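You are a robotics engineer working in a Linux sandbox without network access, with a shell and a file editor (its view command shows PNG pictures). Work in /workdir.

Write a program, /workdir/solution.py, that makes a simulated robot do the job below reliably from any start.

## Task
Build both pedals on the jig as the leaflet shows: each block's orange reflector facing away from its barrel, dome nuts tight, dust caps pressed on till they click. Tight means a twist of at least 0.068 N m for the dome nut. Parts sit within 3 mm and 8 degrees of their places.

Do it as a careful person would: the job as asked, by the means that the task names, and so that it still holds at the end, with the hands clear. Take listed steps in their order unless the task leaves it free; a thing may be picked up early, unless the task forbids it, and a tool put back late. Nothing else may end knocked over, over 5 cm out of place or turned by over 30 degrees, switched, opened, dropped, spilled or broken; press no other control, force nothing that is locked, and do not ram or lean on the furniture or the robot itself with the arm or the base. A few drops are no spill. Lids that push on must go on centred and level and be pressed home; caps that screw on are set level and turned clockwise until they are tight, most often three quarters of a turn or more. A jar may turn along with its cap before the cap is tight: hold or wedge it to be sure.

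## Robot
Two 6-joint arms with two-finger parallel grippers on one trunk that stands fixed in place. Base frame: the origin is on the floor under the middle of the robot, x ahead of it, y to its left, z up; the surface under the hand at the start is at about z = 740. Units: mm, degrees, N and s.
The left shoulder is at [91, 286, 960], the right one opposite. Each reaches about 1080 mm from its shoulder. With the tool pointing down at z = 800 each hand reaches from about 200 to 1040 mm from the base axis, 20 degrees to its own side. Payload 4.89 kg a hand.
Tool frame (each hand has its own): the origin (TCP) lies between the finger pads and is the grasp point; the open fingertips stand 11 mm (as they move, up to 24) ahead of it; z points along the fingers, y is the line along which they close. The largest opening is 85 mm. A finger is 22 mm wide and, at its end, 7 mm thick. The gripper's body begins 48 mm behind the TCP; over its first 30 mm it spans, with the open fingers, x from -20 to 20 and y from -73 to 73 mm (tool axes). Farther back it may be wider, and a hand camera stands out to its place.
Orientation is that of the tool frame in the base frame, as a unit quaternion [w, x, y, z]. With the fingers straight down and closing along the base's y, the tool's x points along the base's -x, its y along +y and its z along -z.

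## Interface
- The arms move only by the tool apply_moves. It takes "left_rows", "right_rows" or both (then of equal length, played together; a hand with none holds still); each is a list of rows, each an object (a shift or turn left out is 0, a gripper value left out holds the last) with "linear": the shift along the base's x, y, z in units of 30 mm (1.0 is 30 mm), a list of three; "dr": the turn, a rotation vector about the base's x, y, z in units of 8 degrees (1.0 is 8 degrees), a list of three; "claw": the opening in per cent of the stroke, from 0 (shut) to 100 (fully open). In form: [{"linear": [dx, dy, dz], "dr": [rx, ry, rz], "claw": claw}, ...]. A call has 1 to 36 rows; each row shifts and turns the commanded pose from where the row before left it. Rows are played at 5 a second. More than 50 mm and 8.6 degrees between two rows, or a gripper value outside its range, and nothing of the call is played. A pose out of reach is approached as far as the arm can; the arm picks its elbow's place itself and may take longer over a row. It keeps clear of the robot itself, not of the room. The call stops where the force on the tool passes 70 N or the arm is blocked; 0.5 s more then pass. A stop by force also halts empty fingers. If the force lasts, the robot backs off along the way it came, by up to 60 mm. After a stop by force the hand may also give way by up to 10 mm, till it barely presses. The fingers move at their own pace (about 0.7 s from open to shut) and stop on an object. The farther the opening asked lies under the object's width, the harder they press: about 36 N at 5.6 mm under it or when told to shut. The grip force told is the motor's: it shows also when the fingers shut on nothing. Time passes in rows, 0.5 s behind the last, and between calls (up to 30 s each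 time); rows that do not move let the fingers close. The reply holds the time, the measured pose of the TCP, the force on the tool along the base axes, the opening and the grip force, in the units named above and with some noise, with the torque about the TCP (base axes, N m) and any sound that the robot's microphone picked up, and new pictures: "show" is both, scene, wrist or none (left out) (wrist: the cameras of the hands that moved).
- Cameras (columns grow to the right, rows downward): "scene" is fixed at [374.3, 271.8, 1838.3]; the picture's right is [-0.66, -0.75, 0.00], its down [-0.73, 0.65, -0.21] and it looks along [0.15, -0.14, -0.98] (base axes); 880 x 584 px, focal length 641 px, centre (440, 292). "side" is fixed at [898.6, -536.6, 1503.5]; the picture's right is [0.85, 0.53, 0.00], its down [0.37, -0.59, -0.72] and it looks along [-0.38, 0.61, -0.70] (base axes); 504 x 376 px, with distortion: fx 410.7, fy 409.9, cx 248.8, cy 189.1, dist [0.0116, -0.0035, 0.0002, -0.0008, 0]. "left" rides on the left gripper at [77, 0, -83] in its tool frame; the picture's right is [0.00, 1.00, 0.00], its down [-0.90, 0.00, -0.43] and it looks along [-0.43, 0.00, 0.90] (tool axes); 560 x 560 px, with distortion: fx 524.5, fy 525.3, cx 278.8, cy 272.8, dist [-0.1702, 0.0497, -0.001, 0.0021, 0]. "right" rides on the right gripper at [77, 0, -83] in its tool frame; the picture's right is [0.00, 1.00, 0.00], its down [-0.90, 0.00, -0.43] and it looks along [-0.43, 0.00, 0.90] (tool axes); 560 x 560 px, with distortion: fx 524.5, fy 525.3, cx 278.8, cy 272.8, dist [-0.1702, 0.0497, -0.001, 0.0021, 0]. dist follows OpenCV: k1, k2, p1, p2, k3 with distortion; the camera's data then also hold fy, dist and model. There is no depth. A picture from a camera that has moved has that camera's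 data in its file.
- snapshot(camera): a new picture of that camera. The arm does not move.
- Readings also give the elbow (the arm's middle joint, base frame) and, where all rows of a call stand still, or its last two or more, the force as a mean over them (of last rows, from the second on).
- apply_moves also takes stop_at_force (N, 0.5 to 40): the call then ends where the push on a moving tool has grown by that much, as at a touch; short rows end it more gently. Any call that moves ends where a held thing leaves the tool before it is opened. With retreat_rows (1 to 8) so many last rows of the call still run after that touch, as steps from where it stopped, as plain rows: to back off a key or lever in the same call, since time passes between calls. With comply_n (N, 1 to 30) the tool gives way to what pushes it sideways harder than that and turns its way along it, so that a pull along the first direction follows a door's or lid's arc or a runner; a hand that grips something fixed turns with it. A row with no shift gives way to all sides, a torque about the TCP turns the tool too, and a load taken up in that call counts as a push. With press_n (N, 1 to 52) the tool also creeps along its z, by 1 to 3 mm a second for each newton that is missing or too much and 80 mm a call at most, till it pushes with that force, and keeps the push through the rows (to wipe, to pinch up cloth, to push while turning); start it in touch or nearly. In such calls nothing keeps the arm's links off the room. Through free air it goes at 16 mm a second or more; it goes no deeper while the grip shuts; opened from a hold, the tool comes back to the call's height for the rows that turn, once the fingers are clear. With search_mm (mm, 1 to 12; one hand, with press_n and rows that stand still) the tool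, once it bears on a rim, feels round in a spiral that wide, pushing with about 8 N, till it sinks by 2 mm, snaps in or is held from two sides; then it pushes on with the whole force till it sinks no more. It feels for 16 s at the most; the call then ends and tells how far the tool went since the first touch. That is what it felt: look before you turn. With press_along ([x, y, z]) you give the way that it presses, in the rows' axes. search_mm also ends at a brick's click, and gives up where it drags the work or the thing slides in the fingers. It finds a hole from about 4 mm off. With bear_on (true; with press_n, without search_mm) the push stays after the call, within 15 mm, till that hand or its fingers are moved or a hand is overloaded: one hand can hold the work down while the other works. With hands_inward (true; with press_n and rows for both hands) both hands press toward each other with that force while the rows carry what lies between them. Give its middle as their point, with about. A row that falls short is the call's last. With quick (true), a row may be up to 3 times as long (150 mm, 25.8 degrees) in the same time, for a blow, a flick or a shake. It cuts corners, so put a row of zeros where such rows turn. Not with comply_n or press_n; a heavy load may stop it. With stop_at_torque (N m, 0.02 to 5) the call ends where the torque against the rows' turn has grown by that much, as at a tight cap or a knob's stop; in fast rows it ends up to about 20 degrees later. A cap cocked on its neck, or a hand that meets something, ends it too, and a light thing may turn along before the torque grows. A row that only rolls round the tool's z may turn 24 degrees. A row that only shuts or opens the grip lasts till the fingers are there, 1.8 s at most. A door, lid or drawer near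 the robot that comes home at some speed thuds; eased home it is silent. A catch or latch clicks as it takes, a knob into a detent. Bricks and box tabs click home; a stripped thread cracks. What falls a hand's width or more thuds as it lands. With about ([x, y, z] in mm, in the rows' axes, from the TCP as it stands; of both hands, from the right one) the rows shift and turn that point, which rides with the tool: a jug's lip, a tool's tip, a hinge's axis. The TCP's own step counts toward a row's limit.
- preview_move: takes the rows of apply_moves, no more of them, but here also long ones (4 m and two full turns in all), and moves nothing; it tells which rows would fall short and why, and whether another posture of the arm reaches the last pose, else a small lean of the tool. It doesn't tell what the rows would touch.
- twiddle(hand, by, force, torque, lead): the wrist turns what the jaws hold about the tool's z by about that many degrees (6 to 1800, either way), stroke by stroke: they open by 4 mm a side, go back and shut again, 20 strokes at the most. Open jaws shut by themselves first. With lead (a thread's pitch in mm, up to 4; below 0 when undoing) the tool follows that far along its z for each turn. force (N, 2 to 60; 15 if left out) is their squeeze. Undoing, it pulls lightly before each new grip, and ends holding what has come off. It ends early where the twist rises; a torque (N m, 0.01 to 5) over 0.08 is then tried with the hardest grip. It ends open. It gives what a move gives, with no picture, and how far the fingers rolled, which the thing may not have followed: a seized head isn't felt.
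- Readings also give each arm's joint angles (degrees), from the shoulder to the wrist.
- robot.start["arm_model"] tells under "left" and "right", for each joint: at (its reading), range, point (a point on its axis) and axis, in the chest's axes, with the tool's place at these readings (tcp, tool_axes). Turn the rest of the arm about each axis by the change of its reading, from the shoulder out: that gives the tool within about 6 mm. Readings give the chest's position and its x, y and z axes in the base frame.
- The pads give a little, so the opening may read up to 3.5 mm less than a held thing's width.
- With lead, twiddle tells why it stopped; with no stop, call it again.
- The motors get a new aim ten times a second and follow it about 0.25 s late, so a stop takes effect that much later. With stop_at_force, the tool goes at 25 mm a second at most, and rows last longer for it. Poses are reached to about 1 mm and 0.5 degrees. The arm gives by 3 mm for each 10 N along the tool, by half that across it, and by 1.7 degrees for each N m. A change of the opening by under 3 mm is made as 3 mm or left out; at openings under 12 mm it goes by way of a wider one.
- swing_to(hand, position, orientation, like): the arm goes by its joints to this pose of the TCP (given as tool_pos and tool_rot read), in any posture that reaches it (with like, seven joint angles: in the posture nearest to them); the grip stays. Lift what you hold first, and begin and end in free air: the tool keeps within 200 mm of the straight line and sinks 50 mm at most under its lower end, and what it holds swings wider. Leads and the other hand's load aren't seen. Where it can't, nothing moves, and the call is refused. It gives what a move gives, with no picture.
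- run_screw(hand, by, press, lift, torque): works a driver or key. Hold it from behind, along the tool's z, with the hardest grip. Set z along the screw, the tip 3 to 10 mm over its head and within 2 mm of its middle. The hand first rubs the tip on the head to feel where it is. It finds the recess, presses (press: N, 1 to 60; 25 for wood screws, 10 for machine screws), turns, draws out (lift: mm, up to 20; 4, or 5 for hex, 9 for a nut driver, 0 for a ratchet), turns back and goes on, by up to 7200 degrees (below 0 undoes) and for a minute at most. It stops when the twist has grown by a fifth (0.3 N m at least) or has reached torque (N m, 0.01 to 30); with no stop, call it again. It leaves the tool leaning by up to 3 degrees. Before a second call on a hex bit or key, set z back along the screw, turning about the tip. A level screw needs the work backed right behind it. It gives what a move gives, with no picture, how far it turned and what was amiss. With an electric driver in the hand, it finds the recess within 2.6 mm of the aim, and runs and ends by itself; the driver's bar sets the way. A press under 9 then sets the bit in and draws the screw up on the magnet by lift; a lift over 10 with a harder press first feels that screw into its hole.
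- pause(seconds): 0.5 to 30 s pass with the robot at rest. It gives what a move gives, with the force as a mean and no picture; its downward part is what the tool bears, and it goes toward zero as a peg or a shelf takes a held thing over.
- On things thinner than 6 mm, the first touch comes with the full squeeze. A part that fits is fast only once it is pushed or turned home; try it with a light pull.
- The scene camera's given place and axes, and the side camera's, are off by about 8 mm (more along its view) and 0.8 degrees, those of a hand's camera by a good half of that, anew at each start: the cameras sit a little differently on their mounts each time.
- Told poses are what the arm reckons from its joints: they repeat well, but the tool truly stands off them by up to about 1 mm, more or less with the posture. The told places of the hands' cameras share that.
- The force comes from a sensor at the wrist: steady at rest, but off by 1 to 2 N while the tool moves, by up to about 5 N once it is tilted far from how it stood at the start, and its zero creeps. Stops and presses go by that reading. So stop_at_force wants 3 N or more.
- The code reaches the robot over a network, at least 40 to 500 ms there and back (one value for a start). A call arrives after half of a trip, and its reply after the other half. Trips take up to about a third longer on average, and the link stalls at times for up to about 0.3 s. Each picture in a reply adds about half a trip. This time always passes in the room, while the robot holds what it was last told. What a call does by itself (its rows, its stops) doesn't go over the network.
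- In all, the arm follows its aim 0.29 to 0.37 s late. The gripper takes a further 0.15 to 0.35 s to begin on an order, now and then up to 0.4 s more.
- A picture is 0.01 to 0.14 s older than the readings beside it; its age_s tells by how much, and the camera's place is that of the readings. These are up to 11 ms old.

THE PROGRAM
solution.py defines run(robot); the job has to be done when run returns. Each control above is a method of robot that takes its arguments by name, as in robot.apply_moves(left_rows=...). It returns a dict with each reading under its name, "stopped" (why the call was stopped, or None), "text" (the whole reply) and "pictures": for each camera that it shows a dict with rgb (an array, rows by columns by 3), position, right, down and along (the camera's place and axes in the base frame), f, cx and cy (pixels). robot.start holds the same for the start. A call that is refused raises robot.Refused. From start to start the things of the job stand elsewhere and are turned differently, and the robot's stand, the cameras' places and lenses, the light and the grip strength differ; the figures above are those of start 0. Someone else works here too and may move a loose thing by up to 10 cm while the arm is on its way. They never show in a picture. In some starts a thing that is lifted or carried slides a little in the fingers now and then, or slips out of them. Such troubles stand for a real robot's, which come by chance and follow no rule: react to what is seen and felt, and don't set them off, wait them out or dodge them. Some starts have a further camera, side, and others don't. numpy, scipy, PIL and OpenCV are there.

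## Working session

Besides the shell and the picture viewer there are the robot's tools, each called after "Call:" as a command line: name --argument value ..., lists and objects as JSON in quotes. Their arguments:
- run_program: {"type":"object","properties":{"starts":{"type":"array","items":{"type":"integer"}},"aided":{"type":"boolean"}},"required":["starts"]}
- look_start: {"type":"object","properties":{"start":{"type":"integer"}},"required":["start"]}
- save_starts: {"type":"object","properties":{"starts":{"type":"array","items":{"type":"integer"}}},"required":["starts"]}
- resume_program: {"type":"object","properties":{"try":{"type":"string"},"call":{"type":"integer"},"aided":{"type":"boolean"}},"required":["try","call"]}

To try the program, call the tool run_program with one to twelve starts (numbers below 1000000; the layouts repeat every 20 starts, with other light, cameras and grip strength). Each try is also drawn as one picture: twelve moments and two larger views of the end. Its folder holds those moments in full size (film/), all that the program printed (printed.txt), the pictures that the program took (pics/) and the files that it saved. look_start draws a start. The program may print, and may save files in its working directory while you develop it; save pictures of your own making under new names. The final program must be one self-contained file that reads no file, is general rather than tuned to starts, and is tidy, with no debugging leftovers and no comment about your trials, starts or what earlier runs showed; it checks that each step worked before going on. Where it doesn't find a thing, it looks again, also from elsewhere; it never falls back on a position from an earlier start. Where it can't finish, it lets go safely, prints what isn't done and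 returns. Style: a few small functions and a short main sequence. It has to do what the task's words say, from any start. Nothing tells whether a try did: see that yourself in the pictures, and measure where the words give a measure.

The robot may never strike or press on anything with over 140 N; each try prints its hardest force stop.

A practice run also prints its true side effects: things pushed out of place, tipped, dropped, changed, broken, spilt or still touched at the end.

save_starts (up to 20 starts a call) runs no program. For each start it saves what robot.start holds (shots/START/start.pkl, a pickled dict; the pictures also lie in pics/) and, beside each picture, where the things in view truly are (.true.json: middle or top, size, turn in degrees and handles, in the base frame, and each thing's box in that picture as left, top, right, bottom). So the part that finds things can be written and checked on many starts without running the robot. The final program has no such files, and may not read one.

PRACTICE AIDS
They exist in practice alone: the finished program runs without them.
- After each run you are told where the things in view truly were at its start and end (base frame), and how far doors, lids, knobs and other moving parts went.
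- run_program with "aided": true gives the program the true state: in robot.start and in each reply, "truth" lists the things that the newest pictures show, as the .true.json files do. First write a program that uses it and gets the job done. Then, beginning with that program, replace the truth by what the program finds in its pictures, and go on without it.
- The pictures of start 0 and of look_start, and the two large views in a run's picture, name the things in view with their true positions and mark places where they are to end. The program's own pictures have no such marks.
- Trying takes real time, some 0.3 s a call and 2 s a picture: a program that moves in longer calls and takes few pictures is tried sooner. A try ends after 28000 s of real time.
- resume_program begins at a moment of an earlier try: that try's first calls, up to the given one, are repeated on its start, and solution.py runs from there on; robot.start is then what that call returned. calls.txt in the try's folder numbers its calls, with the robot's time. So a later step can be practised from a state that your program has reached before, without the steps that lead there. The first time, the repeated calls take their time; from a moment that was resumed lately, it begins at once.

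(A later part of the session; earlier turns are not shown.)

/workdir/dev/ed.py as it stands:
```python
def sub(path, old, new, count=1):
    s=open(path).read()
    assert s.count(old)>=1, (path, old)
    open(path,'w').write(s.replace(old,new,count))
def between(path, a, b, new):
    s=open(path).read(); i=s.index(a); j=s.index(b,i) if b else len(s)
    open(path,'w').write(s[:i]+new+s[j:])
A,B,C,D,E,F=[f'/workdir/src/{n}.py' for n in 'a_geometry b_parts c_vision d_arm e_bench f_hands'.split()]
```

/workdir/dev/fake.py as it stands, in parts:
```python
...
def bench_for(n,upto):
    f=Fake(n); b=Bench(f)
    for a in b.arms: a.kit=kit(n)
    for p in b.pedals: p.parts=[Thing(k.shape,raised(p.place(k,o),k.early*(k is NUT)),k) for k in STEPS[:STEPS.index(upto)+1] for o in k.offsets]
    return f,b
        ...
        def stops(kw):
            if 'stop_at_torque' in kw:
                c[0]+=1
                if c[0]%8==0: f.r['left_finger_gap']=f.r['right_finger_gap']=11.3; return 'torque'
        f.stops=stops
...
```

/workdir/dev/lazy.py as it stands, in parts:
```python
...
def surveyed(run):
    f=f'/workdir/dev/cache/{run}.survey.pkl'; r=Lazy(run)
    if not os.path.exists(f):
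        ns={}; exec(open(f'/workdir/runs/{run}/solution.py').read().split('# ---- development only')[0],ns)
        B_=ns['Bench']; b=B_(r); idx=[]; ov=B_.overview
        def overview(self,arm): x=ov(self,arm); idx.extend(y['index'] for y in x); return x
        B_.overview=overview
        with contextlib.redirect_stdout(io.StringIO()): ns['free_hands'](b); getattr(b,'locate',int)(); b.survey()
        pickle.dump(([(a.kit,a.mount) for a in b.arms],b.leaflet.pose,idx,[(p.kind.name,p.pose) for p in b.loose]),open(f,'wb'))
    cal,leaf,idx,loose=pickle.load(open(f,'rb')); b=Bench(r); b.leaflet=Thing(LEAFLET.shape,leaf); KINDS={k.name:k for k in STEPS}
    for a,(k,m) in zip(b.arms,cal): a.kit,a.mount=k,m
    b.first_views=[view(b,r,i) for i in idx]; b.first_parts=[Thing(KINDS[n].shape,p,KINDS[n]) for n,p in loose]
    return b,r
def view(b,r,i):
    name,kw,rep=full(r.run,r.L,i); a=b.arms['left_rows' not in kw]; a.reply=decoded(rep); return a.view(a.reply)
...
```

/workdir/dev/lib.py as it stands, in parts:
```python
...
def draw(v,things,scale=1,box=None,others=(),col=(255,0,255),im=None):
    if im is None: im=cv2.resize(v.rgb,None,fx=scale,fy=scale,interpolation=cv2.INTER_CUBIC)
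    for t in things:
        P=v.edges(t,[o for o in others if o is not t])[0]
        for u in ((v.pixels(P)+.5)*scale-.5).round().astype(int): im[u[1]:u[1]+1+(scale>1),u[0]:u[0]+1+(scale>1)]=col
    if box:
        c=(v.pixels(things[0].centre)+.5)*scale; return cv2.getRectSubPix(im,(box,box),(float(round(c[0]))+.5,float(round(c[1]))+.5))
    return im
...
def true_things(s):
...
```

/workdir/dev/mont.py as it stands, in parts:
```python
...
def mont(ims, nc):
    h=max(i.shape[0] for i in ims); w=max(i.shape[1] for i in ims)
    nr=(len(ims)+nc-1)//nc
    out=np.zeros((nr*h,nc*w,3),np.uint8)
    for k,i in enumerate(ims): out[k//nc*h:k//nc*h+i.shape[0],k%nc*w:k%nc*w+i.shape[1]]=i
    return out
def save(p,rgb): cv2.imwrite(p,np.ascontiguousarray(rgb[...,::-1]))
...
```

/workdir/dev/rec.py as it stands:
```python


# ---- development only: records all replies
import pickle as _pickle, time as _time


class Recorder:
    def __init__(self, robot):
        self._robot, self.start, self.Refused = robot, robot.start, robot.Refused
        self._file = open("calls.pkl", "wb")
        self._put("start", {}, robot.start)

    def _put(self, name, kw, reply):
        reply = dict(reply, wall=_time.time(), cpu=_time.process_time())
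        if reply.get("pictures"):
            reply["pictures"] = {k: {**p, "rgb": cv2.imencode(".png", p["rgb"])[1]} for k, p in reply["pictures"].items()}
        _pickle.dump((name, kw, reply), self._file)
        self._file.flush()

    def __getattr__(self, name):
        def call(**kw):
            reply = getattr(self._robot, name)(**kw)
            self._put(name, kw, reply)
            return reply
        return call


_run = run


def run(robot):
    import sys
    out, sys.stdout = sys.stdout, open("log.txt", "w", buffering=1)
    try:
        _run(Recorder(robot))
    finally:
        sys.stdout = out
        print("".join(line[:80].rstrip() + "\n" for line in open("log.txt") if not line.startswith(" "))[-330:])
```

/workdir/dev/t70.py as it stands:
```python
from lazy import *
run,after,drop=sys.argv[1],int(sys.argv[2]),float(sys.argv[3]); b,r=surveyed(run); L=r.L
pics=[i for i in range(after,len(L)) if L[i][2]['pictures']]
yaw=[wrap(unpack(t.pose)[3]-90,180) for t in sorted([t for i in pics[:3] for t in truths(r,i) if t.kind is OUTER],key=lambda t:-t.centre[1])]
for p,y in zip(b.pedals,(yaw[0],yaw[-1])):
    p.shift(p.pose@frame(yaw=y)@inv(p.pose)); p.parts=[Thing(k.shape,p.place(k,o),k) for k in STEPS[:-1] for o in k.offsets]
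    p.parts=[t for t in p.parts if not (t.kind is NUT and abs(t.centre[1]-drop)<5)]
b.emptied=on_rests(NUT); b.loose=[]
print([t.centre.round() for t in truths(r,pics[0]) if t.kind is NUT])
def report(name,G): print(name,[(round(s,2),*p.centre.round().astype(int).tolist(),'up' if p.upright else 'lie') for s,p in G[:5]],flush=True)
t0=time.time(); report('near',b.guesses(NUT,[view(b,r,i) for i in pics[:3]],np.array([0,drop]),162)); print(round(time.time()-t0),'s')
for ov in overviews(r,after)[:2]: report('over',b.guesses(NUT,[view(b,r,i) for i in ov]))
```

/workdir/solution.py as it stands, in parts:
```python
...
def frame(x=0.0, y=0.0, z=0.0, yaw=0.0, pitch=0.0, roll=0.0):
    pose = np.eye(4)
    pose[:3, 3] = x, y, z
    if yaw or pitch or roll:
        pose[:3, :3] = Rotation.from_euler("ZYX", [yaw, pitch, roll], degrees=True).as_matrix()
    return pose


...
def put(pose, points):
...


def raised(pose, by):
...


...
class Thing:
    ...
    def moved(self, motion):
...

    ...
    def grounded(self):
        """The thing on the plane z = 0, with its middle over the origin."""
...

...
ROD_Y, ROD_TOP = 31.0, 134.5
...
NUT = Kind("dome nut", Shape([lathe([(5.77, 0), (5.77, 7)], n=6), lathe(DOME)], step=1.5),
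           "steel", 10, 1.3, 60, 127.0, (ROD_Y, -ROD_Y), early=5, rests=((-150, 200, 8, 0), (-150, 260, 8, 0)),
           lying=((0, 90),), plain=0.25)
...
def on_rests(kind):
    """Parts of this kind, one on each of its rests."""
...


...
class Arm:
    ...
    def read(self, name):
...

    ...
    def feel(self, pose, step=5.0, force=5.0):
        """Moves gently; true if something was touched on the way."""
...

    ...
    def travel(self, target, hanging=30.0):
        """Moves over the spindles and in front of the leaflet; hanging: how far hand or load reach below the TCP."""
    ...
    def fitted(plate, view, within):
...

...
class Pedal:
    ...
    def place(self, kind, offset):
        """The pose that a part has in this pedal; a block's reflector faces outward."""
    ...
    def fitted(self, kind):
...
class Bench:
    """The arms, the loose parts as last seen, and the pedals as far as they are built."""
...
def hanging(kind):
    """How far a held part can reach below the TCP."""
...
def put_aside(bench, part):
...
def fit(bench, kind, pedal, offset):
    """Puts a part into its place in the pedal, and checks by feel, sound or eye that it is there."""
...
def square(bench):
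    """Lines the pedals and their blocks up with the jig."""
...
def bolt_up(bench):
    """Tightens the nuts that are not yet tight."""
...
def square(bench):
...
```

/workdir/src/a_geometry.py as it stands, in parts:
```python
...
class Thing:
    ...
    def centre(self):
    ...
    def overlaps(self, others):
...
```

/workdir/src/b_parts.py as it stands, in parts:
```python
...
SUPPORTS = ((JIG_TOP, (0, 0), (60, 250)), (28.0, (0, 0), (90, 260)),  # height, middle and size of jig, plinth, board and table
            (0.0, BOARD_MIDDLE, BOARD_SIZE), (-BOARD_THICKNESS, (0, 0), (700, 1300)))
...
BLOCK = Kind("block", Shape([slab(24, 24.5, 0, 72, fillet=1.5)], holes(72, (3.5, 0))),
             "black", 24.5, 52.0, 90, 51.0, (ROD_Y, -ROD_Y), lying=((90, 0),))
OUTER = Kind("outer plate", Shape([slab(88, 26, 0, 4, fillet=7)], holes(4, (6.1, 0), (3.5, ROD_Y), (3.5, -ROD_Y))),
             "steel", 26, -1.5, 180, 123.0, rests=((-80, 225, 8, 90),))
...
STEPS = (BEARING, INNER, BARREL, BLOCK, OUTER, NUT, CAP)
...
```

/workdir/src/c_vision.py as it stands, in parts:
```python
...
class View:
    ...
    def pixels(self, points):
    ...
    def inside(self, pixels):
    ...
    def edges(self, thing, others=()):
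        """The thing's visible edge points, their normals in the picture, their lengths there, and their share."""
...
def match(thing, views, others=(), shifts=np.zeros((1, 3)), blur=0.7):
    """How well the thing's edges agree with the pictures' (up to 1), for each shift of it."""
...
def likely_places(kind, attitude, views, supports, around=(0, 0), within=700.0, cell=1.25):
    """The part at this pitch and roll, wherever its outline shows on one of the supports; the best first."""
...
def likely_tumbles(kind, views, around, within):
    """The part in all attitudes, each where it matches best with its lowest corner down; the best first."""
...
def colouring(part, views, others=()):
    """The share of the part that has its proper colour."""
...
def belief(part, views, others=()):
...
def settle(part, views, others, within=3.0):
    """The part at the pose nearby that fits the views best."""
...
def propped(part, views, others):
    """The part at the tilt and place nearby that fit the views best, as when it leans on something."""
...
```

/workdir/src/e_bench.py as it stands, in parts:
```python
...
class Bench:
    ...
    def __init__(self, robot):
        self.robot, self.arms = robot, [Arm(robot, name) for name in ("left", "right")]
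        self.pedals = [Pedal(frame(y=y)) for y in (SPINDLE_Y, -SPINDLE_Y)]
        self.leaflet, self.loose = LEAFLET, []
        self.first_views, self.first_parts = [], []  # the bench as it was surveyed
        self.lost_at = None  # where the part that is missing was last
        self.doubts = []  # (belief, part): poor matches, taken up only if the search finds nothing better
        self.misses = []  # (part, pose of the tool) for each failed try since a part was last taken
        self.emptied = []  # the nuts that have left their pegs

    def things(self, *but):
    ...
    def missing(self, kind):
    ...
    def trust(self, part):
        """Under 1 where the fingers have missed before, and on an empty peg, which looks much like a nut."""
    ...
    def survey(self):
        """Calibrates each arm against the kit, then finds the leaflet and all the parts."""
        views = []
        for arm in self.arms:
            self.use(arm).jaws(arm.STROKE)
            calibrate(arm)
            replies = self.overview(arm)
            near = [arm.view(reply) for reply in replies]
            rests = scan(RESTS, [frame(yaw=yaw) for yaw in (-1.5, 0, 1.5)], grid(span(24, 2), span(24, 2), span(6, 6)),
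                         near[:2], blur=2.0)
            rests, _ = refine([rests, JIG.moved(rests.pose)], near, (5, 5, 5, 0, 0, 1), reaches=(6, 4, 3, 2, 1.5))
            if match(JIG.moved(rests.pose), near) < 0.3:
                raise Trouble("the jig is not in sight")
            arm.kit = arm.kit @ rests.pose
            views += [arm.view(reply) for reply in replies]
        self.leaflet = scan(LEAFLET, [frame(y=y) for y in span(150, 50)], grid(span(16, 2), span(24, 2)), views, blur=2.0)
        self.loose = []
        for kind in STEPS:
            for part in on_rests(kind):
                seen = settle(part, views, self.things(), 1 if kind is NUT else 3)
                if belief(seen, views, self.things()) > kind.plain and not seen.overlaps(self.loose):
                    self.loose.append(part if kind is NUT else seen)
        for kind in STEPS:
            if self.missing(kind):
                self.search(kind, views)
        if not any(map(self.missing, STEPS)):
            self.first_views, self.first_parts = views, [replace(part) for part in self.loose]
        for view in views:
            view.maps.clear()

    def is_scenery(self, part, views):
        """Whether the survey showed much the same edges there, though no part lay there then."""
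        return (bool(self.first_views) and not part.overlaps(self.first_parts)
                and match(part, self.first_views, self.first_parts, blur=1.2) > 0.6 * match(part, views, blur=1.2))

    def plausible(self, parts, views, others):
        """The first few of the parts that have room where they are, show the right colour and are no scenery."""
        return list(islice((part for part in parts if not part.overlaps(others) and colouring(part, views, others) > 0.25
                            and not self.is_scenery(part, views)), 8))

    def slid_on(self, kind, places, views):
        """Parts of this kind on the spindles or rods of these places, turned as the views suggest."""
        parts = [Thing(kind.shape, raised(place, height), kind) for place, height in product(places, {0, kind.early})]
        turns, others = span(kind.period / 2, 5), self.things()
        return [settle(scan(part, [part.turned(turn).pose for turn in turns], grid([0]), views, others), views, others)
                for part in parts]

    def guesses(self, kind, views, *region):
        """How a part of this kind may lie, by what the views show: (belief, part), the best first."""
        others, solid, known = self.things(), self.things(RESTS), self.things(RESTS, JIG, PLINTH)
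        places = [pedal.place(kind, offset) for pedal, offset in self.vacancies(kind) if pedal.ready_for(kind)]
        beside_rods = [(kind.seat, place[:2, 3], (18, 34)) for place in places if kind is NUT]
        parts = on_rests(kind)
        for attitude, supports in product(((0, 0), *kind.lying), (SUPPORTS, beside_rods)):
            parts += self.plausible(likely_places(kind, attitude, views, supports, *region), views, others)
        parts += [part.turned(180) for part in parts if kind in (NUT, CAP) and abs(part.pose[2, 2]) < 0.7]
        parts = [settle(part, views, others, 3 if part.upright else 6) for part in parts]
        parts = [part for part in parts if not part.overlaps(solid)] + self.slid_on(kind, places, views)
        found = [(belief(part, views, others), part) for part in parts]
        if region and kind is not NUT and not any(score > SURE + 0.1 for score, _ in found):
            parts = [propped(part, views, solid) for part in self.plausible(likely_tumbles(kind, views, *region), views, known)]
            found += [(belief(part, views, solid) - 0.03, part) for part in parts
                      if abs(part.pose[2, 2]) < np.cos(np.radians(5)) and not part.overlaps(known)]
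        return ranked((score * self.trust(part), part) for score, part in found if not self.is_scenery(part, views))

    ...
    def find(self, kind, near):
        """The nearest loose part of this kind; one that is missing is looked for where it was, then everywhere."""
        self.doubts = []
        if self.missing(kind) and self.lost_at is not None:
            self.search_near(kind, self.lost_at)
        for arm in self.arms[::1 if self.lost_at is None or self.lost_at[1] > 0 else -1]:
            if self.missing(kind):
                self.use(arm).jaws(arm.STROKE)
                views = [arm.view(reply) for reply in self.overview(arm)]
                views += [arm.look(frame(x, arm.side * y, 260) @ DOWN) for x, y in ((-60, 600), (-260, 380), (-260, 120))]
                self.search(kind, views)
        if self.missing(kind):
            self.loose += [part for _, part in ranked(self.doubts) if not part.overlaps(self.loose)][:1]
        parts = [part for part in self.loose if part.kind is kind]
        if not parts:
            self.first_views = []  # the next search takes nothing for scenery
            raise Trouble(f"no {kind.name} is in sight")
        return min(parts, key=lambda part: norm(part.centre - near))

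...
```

```bash
cd /workdir/dev; export OMP_NUM_THREADS=1 OPENBLAS_NUM_THREADS=1; cat > force.py <<'E'


# ---- development only: lets a nut go beside its rod
PATIENCE = 4200.0
_thread, _count = thread, []


def thread(bench, arm, pedal, offset, turn):
    if arm.load.kind is NUT:
        _count.append(1)
        rng = np.random.default_rng(int(bench.robot.start["pictures"]["scene"]["rgb"].sum()))
        chosen, which, angle = rng.random() < 0.42, rng.integers(1, 5), rng.uniform(0, 360)
        if chosen and len(_count) == which:
            at = raised(pedal.place(NUT, offset) @ turn, ROD_TOP - NUT.seat + 1) @ inv(arm.load.pose)
            arm.travel(raised(at, 30), hanging(NUT))
            arm.feel(frame(*put(frame(yaw=angle), (3, 0, 0))) @ at)
            arm.load = None
            print("  FORCED", pedal.place(NUT, offset)[:2, 3].round(), round(angle), arm.reply["clock"])
            return raised(pedal.place(NUT, offset) @ turn, NUT.early)
    return _thread(bench, arm, pedal, offset, turn)
E
cat > mk.py <<'E'
import glob
src=''.join(open(f).read() for f in sorted(glob.glob('/workdir/src/*.py')))+open('/workdir/dev/force.py').read()+open('/workdir/dev/rec.py').read()
compile(src,'s','exec'); open('/workdir/solution.py','w').write(src)
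E
python mk.py; cat > t66.py <<'E'
from fake import *
import lib, itertools
Pedal.measure=lambda *a:None
turns=itertools.cycle([12.,1.,0.,0.,0.,0.]); lib.reflector_turn=lambda *a: next(turns)
for n in (0,12):
    f,b=bench_for(n,NUT); f.width=24.5; square(b); f.width=10; c=[0]
    def stops(kw):
        if 'stop_at_torque' in kw:
            c[0]+=1
            if c[0]%8==0: f.r['left_finger_gap']=f.r['right_finger_gap']=11.3; return 'torque'
    f.stops=stops; bolt_up(b); print(f.n,[len(p.tight) for p in b.pedals])
    # the whole chain for a nut from its peg, and for one lying on the plate
    lib.belief=lambda *a:0.5; Bench.recheck=lambda *a:None; f.stops=lambda kw:None
    for part in (on_rests(NUT)[0],Thing(NUT.shape,frame(0,0,0,70,0,90),NUT).grounded().moved(frame(-1,-56,127)),Thing(NUT.shape,frame(1,-57,127,20),NUT)):
        f,b=bench_for(n,NUT); f.width=10; p=b.pedals[1]; p.parts.remove(p.fitted(NUT)[0]); b.loose=[part]
        if part.upright:
            try: fit(b,NUT,p,31)
            except Trouble as e: print(e)
            print('fitted',len(p.fitted(NUT)),len(b.emptied),b.trust(on_rests(NUT)[0]))
        else: put_aside(b,part); print('aside',b.lost_at)
E
python t66.py 2>&1 | grep -v "reflector\|tight\| on dome" | cut -c1-150 | tail -20 & (timeout 500 python t8.py 1 3 6 11 2>&1 | cut -c1-200); wait; cat t50.py | head -30
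```

```text
304 [2, 2]
  seated dome nut left 0.0 0.5 [  0. -75.   0.]
fitted 2 1 0.55
aside [-145.    0.    0.]
  seated dome nut right 0.0 0.5 [  0. -75.   0.]
fitted 2 0 1.0
305 [2, 2]
  seated dome nut left 0.0 0.5 [  0. -75.   0.]
fitted 2 1 0.55
aside [-145.    0.    0.]
  seated dome nut left 0.0 0.5 [  0. -75.   0.]
fitted 2 0 1.0
1 blo r/l23 | blo l/l45/n->(-145 0 tilt 0 drop 0) r | out l/c1.6 | out r/c1.6 3
3 blo l/l23 | blo l/l45->(-145 0 tilt 0 drop 0) r | out l/c1.6 | out r/c1.6 4
6 blo l/l45->(-145 0 tilt 0 drop 0) r | out l/c1.6 | out r/c1.6 3
11 blo l/l45->(-145 0 tilt 0 drop 0) r | out l/c1.6 | out r/c1.6 3
from lazy import *
import resource
class Pics(Lazy):
    """Plays the recorded pictures in order; other moves are taken as done."""
    def apply_moves(s,**kw):
        a='left' if 'left_rows' in kw else 'right'
        if 'show' in kw:
            s.i=next(i for i in range(s.i+1,len(s.L)) if s.L[i][2]['pictures']); s.r=decoded(full(s.run,s.L,s.i)[2]); return s.r
        r=s.r=dict(s.r); p=np.array(r[a+'_tool_pos']); R=Rotation.from_quat(np.roll(r[a+'_tool_rot'],-1))
        for row in kw[a+'_rows']: p=p+np.array(row.get('linear',[0,0,0]))*30; R=Rotation.from_rotvec(np.array(row.get('dr',[0,0,0]))*8,degrees=True)*R
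        r[a+'_tool_pos']=list(p); r[a+'_tool_rot']=list(np.roll(R.as_quat(),1)); return r
for s in sys.argv[1:]:
    r=Pics(f'015_start{s}'); r.r=r.start; b=Bench(r); t0=time.time()
    with contextlib.redirect_stdout(io.StringIO()): persist(b,1,Bench.locate); persist(b,1,Bench.survey)
    T=true_things(int(s)); print(s,len(b.loose),len(b.first_views),max(min(norm(t.centre-p.centre) for p in b.loose) for t in T),f'{time.time()-t0:.0f}s',resource.getrusage(0).ru_maxrss//1024)
```

```bash
cd /workdir/dev; export OMP_NUM_THREADS=1 OPENBLAS_NUM_THREADS=1; sed -i "s/015_start{s}/018_start{s}/" t50.py; (python t50.py 120 123 2>&1 | tail -3) & (python t50.py 137 132 2>&1 | tail -3); wait; n=$(grep -n "seated barrel" ../runs/018_start135/log.txt | tail -1 | cut -d: -f1); head -$((n+14)) ../runs/018_start135/log.txt | cut -c1-90 | tr '\n' ';' | sed 's/  */ /g' | cut -c1-2200
```

```text
137 18 12 1.1969083126740467 37s 354
132 18 12 0.9245316408830873 38s 413
120 18 12 1.1938832718152952 53s 370
123 18 12 1.3520170632268103 66s 420
 seen barrel [-69. 325.] 0.8 [-69. 325. 36.] 0; seen barrel [ -59. -385.] 0.79 [ -59. -385. 36.] 0; seen block [113. 324.] 0.81 [113. 324. 36.] 0; seen block [ 0. -200.] 0.79 [ 0. -200. 36.] 0; seen block [ 45. -407.] 0.77 [ 45. -407. 36.] 0; seen block [ 15. 630.] 0.32 [ 14. 624. -2.] 90; seen block [ 48. 499.] 0.3 [ 54. 497. -11.] 93; seen block [301. 230.] 0.17 [327. 240. -2.] 90; seen block [ 24. 518.] 0.29 [ 55. 497. -13.] 82; seen block [-22. 617.] 0.37 [ 19. 626. -1.] 80; seen block [ -9. -396.] 0.2 [ -5. -424. 1.] 90; seen dust cap [ -2. -314.] 0.83 [ -2. -314. 8.] 0; seen dust cap [-79. 394.] 0.79 [-79. 394. 8.] 0; recheck bearing 0.94 [-0.1 0.4 0. ]; on bearing (0, 0) -4.0 [ 0.4 -0.4]; seated bearing left 370.0 0.84 [ 0. 75. 0.]; recheck bearing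 0.92 [-0.5 -0.5 0. ]; on bearing (0, 0) -2.6 [-0.1 0.8]; seated bearing right 409.6 0.79 [ -0.8 -75.2 0. ]; recheck inner plate 0.83 [-0.2 0.2 -0. ]; on inner plate (0, 0) 0.1 [0.6 0.1]; seated inner plate left 448.9 0.78 [-0.1 75.2 0. ]; recheck inner plate 0.84 [-0.4 -0.2 -0.3]; on inner plate (0, 0) -0.4 [0.2 0.2]; seated inner plate right 489.1 0.78 [ -0.6 -75. -0. ]; recheck barrel 0.83 [-0.6 -0.1 0.2]; on barrel (0, 0) -0.0 [ 0.5 -0.1]; seated barrel left 528.2 0.66 [-0.4 75.2 0.1]; recheck barrel 0.84 [-0.3 -0.6 0.1]; on barrel (0, 0) -0.0 [-0.3 -0.1]; seated barrel right 567.0 0.71 [ -0.5 -75.3 0.3]; seen block [ 24. -197.] 0.17 [ 23. -199. 36.] 0; seen block [ 134. -153.] 0.27 [ 91. -196. -4.] 89; seen block [ 69. -213.] 0.23 [ 72. -199. 17.] 53; seen block [-33. -63.] 0.35 [-29. -88. 35.] 112; seen block [-1. 43.] 0.33 [30. 92. 49.] 99; seen block [ 81. -40.] 0.32 [ 35. -78. 16.] 84; seen block [ 49. -197.] 0.22 [ 69. -198. 16.] 52; seen block [ 0. -108.] 0.36 [ 29. -75. 45.] 102; seen block [ 83. -87.] 0.47 [ 43. -92. -1.] 81; seen block [74. 74.] 0.75 [74. 74. 36.] 0; recheck block 0.8 [-0.4 0.4 0. ]; recheck block 0.64 [ 0.3 -0.2 0.1]; on block (0, 0) 0.2 [-0.1 0.5]; seated block left 1080.3 0.71 [-0.1 75.4 0.2];
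```

```bash
cd /workdir/dev; export OMP_NUM_THREADS=1 OPENBLAS_NUM_THREADS=1; cat > t72.py <<'E'
from lazy import *
run=sys.argv[1]; b,r=surveyed(run); V=b.first_views; b.loose=[p for p in b.first_parts if STEPS.index(p.kind)<3 or p.kind in (OUTER,NUT)]; b.first_views=[]
T=[t for t in true_things(int(run.split('start')[1])) if t.kind is BLOCK]; oth=b.things()
for name,views in (('all',V),('left',V[:6])):
    P=likely_places(BLOCK,(0,0),views,SUPPORTS); ok=[p for p in P if not p.overlaps(oth) and colouring(p,views,oth)>.25]
    for t in T: print(name,t.centre.round(),[i for i,p in enumerate(P) if norm(p.centre-t.centre)<8][:2],[i for i,p in enumerate(ok) if norm(p.centre-t.centre)<8][:2],round(belief(settle(t,views,oth),views,oth),2),round(colouring(t,views,oth),2))
    print([p.centre[:2].round().astype(int).tolist() for p in ok[:10]])
t=min(T,key=lambda t:norm(t.centre[:2]-(74,74)))
print([(round(v.edges(t,oth)[3],2),match(t,[v],oth).round(2)[0]) for v in V])
save('a.png',mont([draw(v,[t],1,250,oth) for v in V if v.inside(v.pixels(t.centre))],5))
E
python t72.py 018_start135 | sed 's/np.float64//g'
```

```text
all [74. 74. 36.] [42] [8] 0.78 1.0
all [113. 324.  36.] [2] [2] 0.81 0.99
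all [  -0. -200.   36.] [0] [0] 0.79 0.99
all [  45. -407.   36.] [1] [1] 0.78 1.0
[[0, -200], [45, -407], [112, 323], [4, 614], [-23, 618], [137, 611], [129, 529], [297, 233], [75, 73], [28, 609]]
left [74. 74. 36.] [4] [2] 0.78 1.0
left [113. 324.  36.] [0] [0] 0.81 0.99
left [  -0. -200.   36.] [] [] 0.0 0.0
left [  45. -407.   36.] [] [] 0.0 0.0
[[112, 323], [-135, -43], [75, 73], [4, 614], [-23, 618], [137, 611], [129, 529], [33, 76], [87, 52], [22, 49]]
[((0.87), (0.76)), ((0.13), (0.28)), ((0.0), (0.0)), ((0.37), (0.76)), ((0.0), (0.0)), ((0.24), (0.35)), ((0.01), (0.02)), ((0.0), (0.0)), ((0.0), (0.0)), ((0.0), (0.0)), ((0.0), (0.0)), ((0.0), (0.0))]
```

View /workdir/dev/a.png

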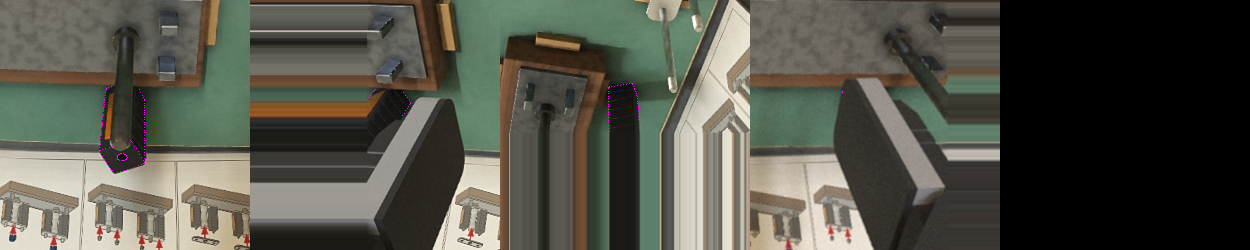

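```bash
cd /workdir/dev; export OMP_NUM_THREADS=1 OPENBLAS_NUM_THREADS=1; cat > e67.py <<'E'
from ed import *
between(E,'    def plausible(self, parts, views, others):','    def slid_on(','''    def plausible(self, parts, views, others, most):
        """The first few of the parts that have room where they are, show the right colour and are no scenery."""
        return list(islice((part for part in parts if not part.overlaps(others) and colouring(part, views, others) > 0.25
                            and not self.is_scenery(part, views)), most))

''')
sub(E,'supports, *region), views, others)','supports, *region), views, others, 16)')
sub(E,'''            parts = [propped(part, views, solid) for part in self.plausible(likely_tumbles(kind, views, *region), views, known)]
''','''            parts = self.plausible(likely_tumbles(kind, views, *region), views, known, 8)
            parts = [propped(part, views, solid) for part in parts]
''')
sub(E,'''        if not any(map(self.missing, STEPS)):
            self.first_views, self.first_parts = views, [replace(part) for part in self.loose]
''','''        self.first_views, self.first_parts = views, [replace(part) for part in self.loose]
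        self.counted = [kind for kind in STEPS if not self.missing(kind)]
''')
sub(E,'''  # the bench as it was surveyed
''','''  # the bench as it was surveyed
        self.counted = []  # the kinds of which the survey found all parts
''')
sub(E,'return (bool(self.first_views) and not','return (part.kind in self.counted and not')
sub(E,'self.first_views = []  # the next search','self.counted = []  # the next search')
sub('/workdir/dev/lazy.py','    return b,r\ndef view','    b.counted=list(STEPS)\n    return b,r\ndef view')
E
python e67.py; (python t50.py 135 123 2>&1 | tail -3;  python t70.py 018_start132 664 -44 | sed 's/np.float64//g' | cut -c1-220) & (python t50.py 137 129 126 2>&1 | tail -3); wait; python mk.py; grep -n "first_views" ../src/*.py | cut -c1-140
```

```text
135 18 12 1.2924151295116593 51s 376
123 18 12 1.3520170632268103 69s 428
137 18 12 1.1969083126740467 50s 354
129 18 12 1.0698332406868059 78s 389
126 18 12 1.023102936299078 43s 389
[array([  2., 106., 133.]), array([ -4.,  44., 133.]), array([ -4., -56., 132.])]
near [((0.5), -3, -56, 132, 'lie'), ((0.29), 133, -166, 6, 'up'), ((0.27), 0, -55, 133, 'up'), ((0.21), 2, -46, 134, 'up'), ((0.2), 13, -45, 133, 'up')]
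9 s
over [((0.33), 19, -89, 39, 'up'), ((0.32), -7, -39, 132, 'lie'), ((0.29), -205, 61, 5, 'lie'), ((0.28), 55, -124, 7, 'up'), ((0.26), -12, -39, 133, 'up')]
over [((0.29), -7, -38, 132, 'lie'), ((0.25), -2, -38, 132, 'lie'), ((0.23), 85, 60, 5, 'lie'), ((0.22), 80, 59, 5, 'lie'), ((0.22), 76, 59, 6, 'up')]
../src/e_bench.py:52:        self.first_views, self.first_parts = [], []  # the bench as it was surveyed
../src/e_bench.py:132:        self.first_views, self.first_parts = views, [replace(part) for part in self.loose]
../src/e_bench.py:140:                and match(part, self.first_views, self.first_parts, blur=1.2) > 0.6 * match(part, views, blur=1.2))
```

```bash
cd /workdir; ls; wc -l solution.py src/*.py; python -c "import ast;ast.parse(open('solution.py').read());print('ok')"; cat dev/force.py; ls runs | tail -15
```

```text
dev
pics
runs
shots
solution.py
src
src_old
src_old2
src_old3
src_old4
start0
  1589 solution.py
   209 src/a_geometry.py
    89 src/b_parts.py
   293 src/c_vision.py
   191 src/d_arm.py
   252 src/e_bench.py
   497 src/f_hands.py
  3120 total
ok


# ---- development only: lets a nut go beside its rod
PATIENCE = 4200.0
_thread, _count = thread, []


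def thread(bench, arm, pedal, offset, turn):
    if arm.load.kind is NUT:
        _count.append(1)
        rng = np.random.default_rng(int(bench.robot.start["pictures"]["scene"]["rgb"].sum()))
        chosen, which, angle = rng.random() < 0.42, rng.integers(1, 5), rng.uniform(0, 360)
        if chosen and len(_count) == which:
            at = raised(pedal.place(NUT, offset) @ turn, ROD_TOP - NUT.seat + 1) @ inv(arm.load.pose)
            arm.travel(raised(at, 30), hanging(NUT))
            arm.feel(frame(*put(frame(yaw=angle), (3, 0, 0))) @ at)
            arm.load = None
            print("  FORCED", pedal.place(NUT, offset)[:2, 3].round(), round(angle), arm.reply["clock"])
            return raised(pedal.place(NUT, offset) @ turn, NUT.early)
    return _thread(bench, arm, pedal, offset, turn)
016_start112
016_start116
016_start117
016_start119
017_start102
018_start120
018_start122
018_start123
018_start125
018_start126
018_start129
018_start132
018_start135
018_start136
018_start137
```

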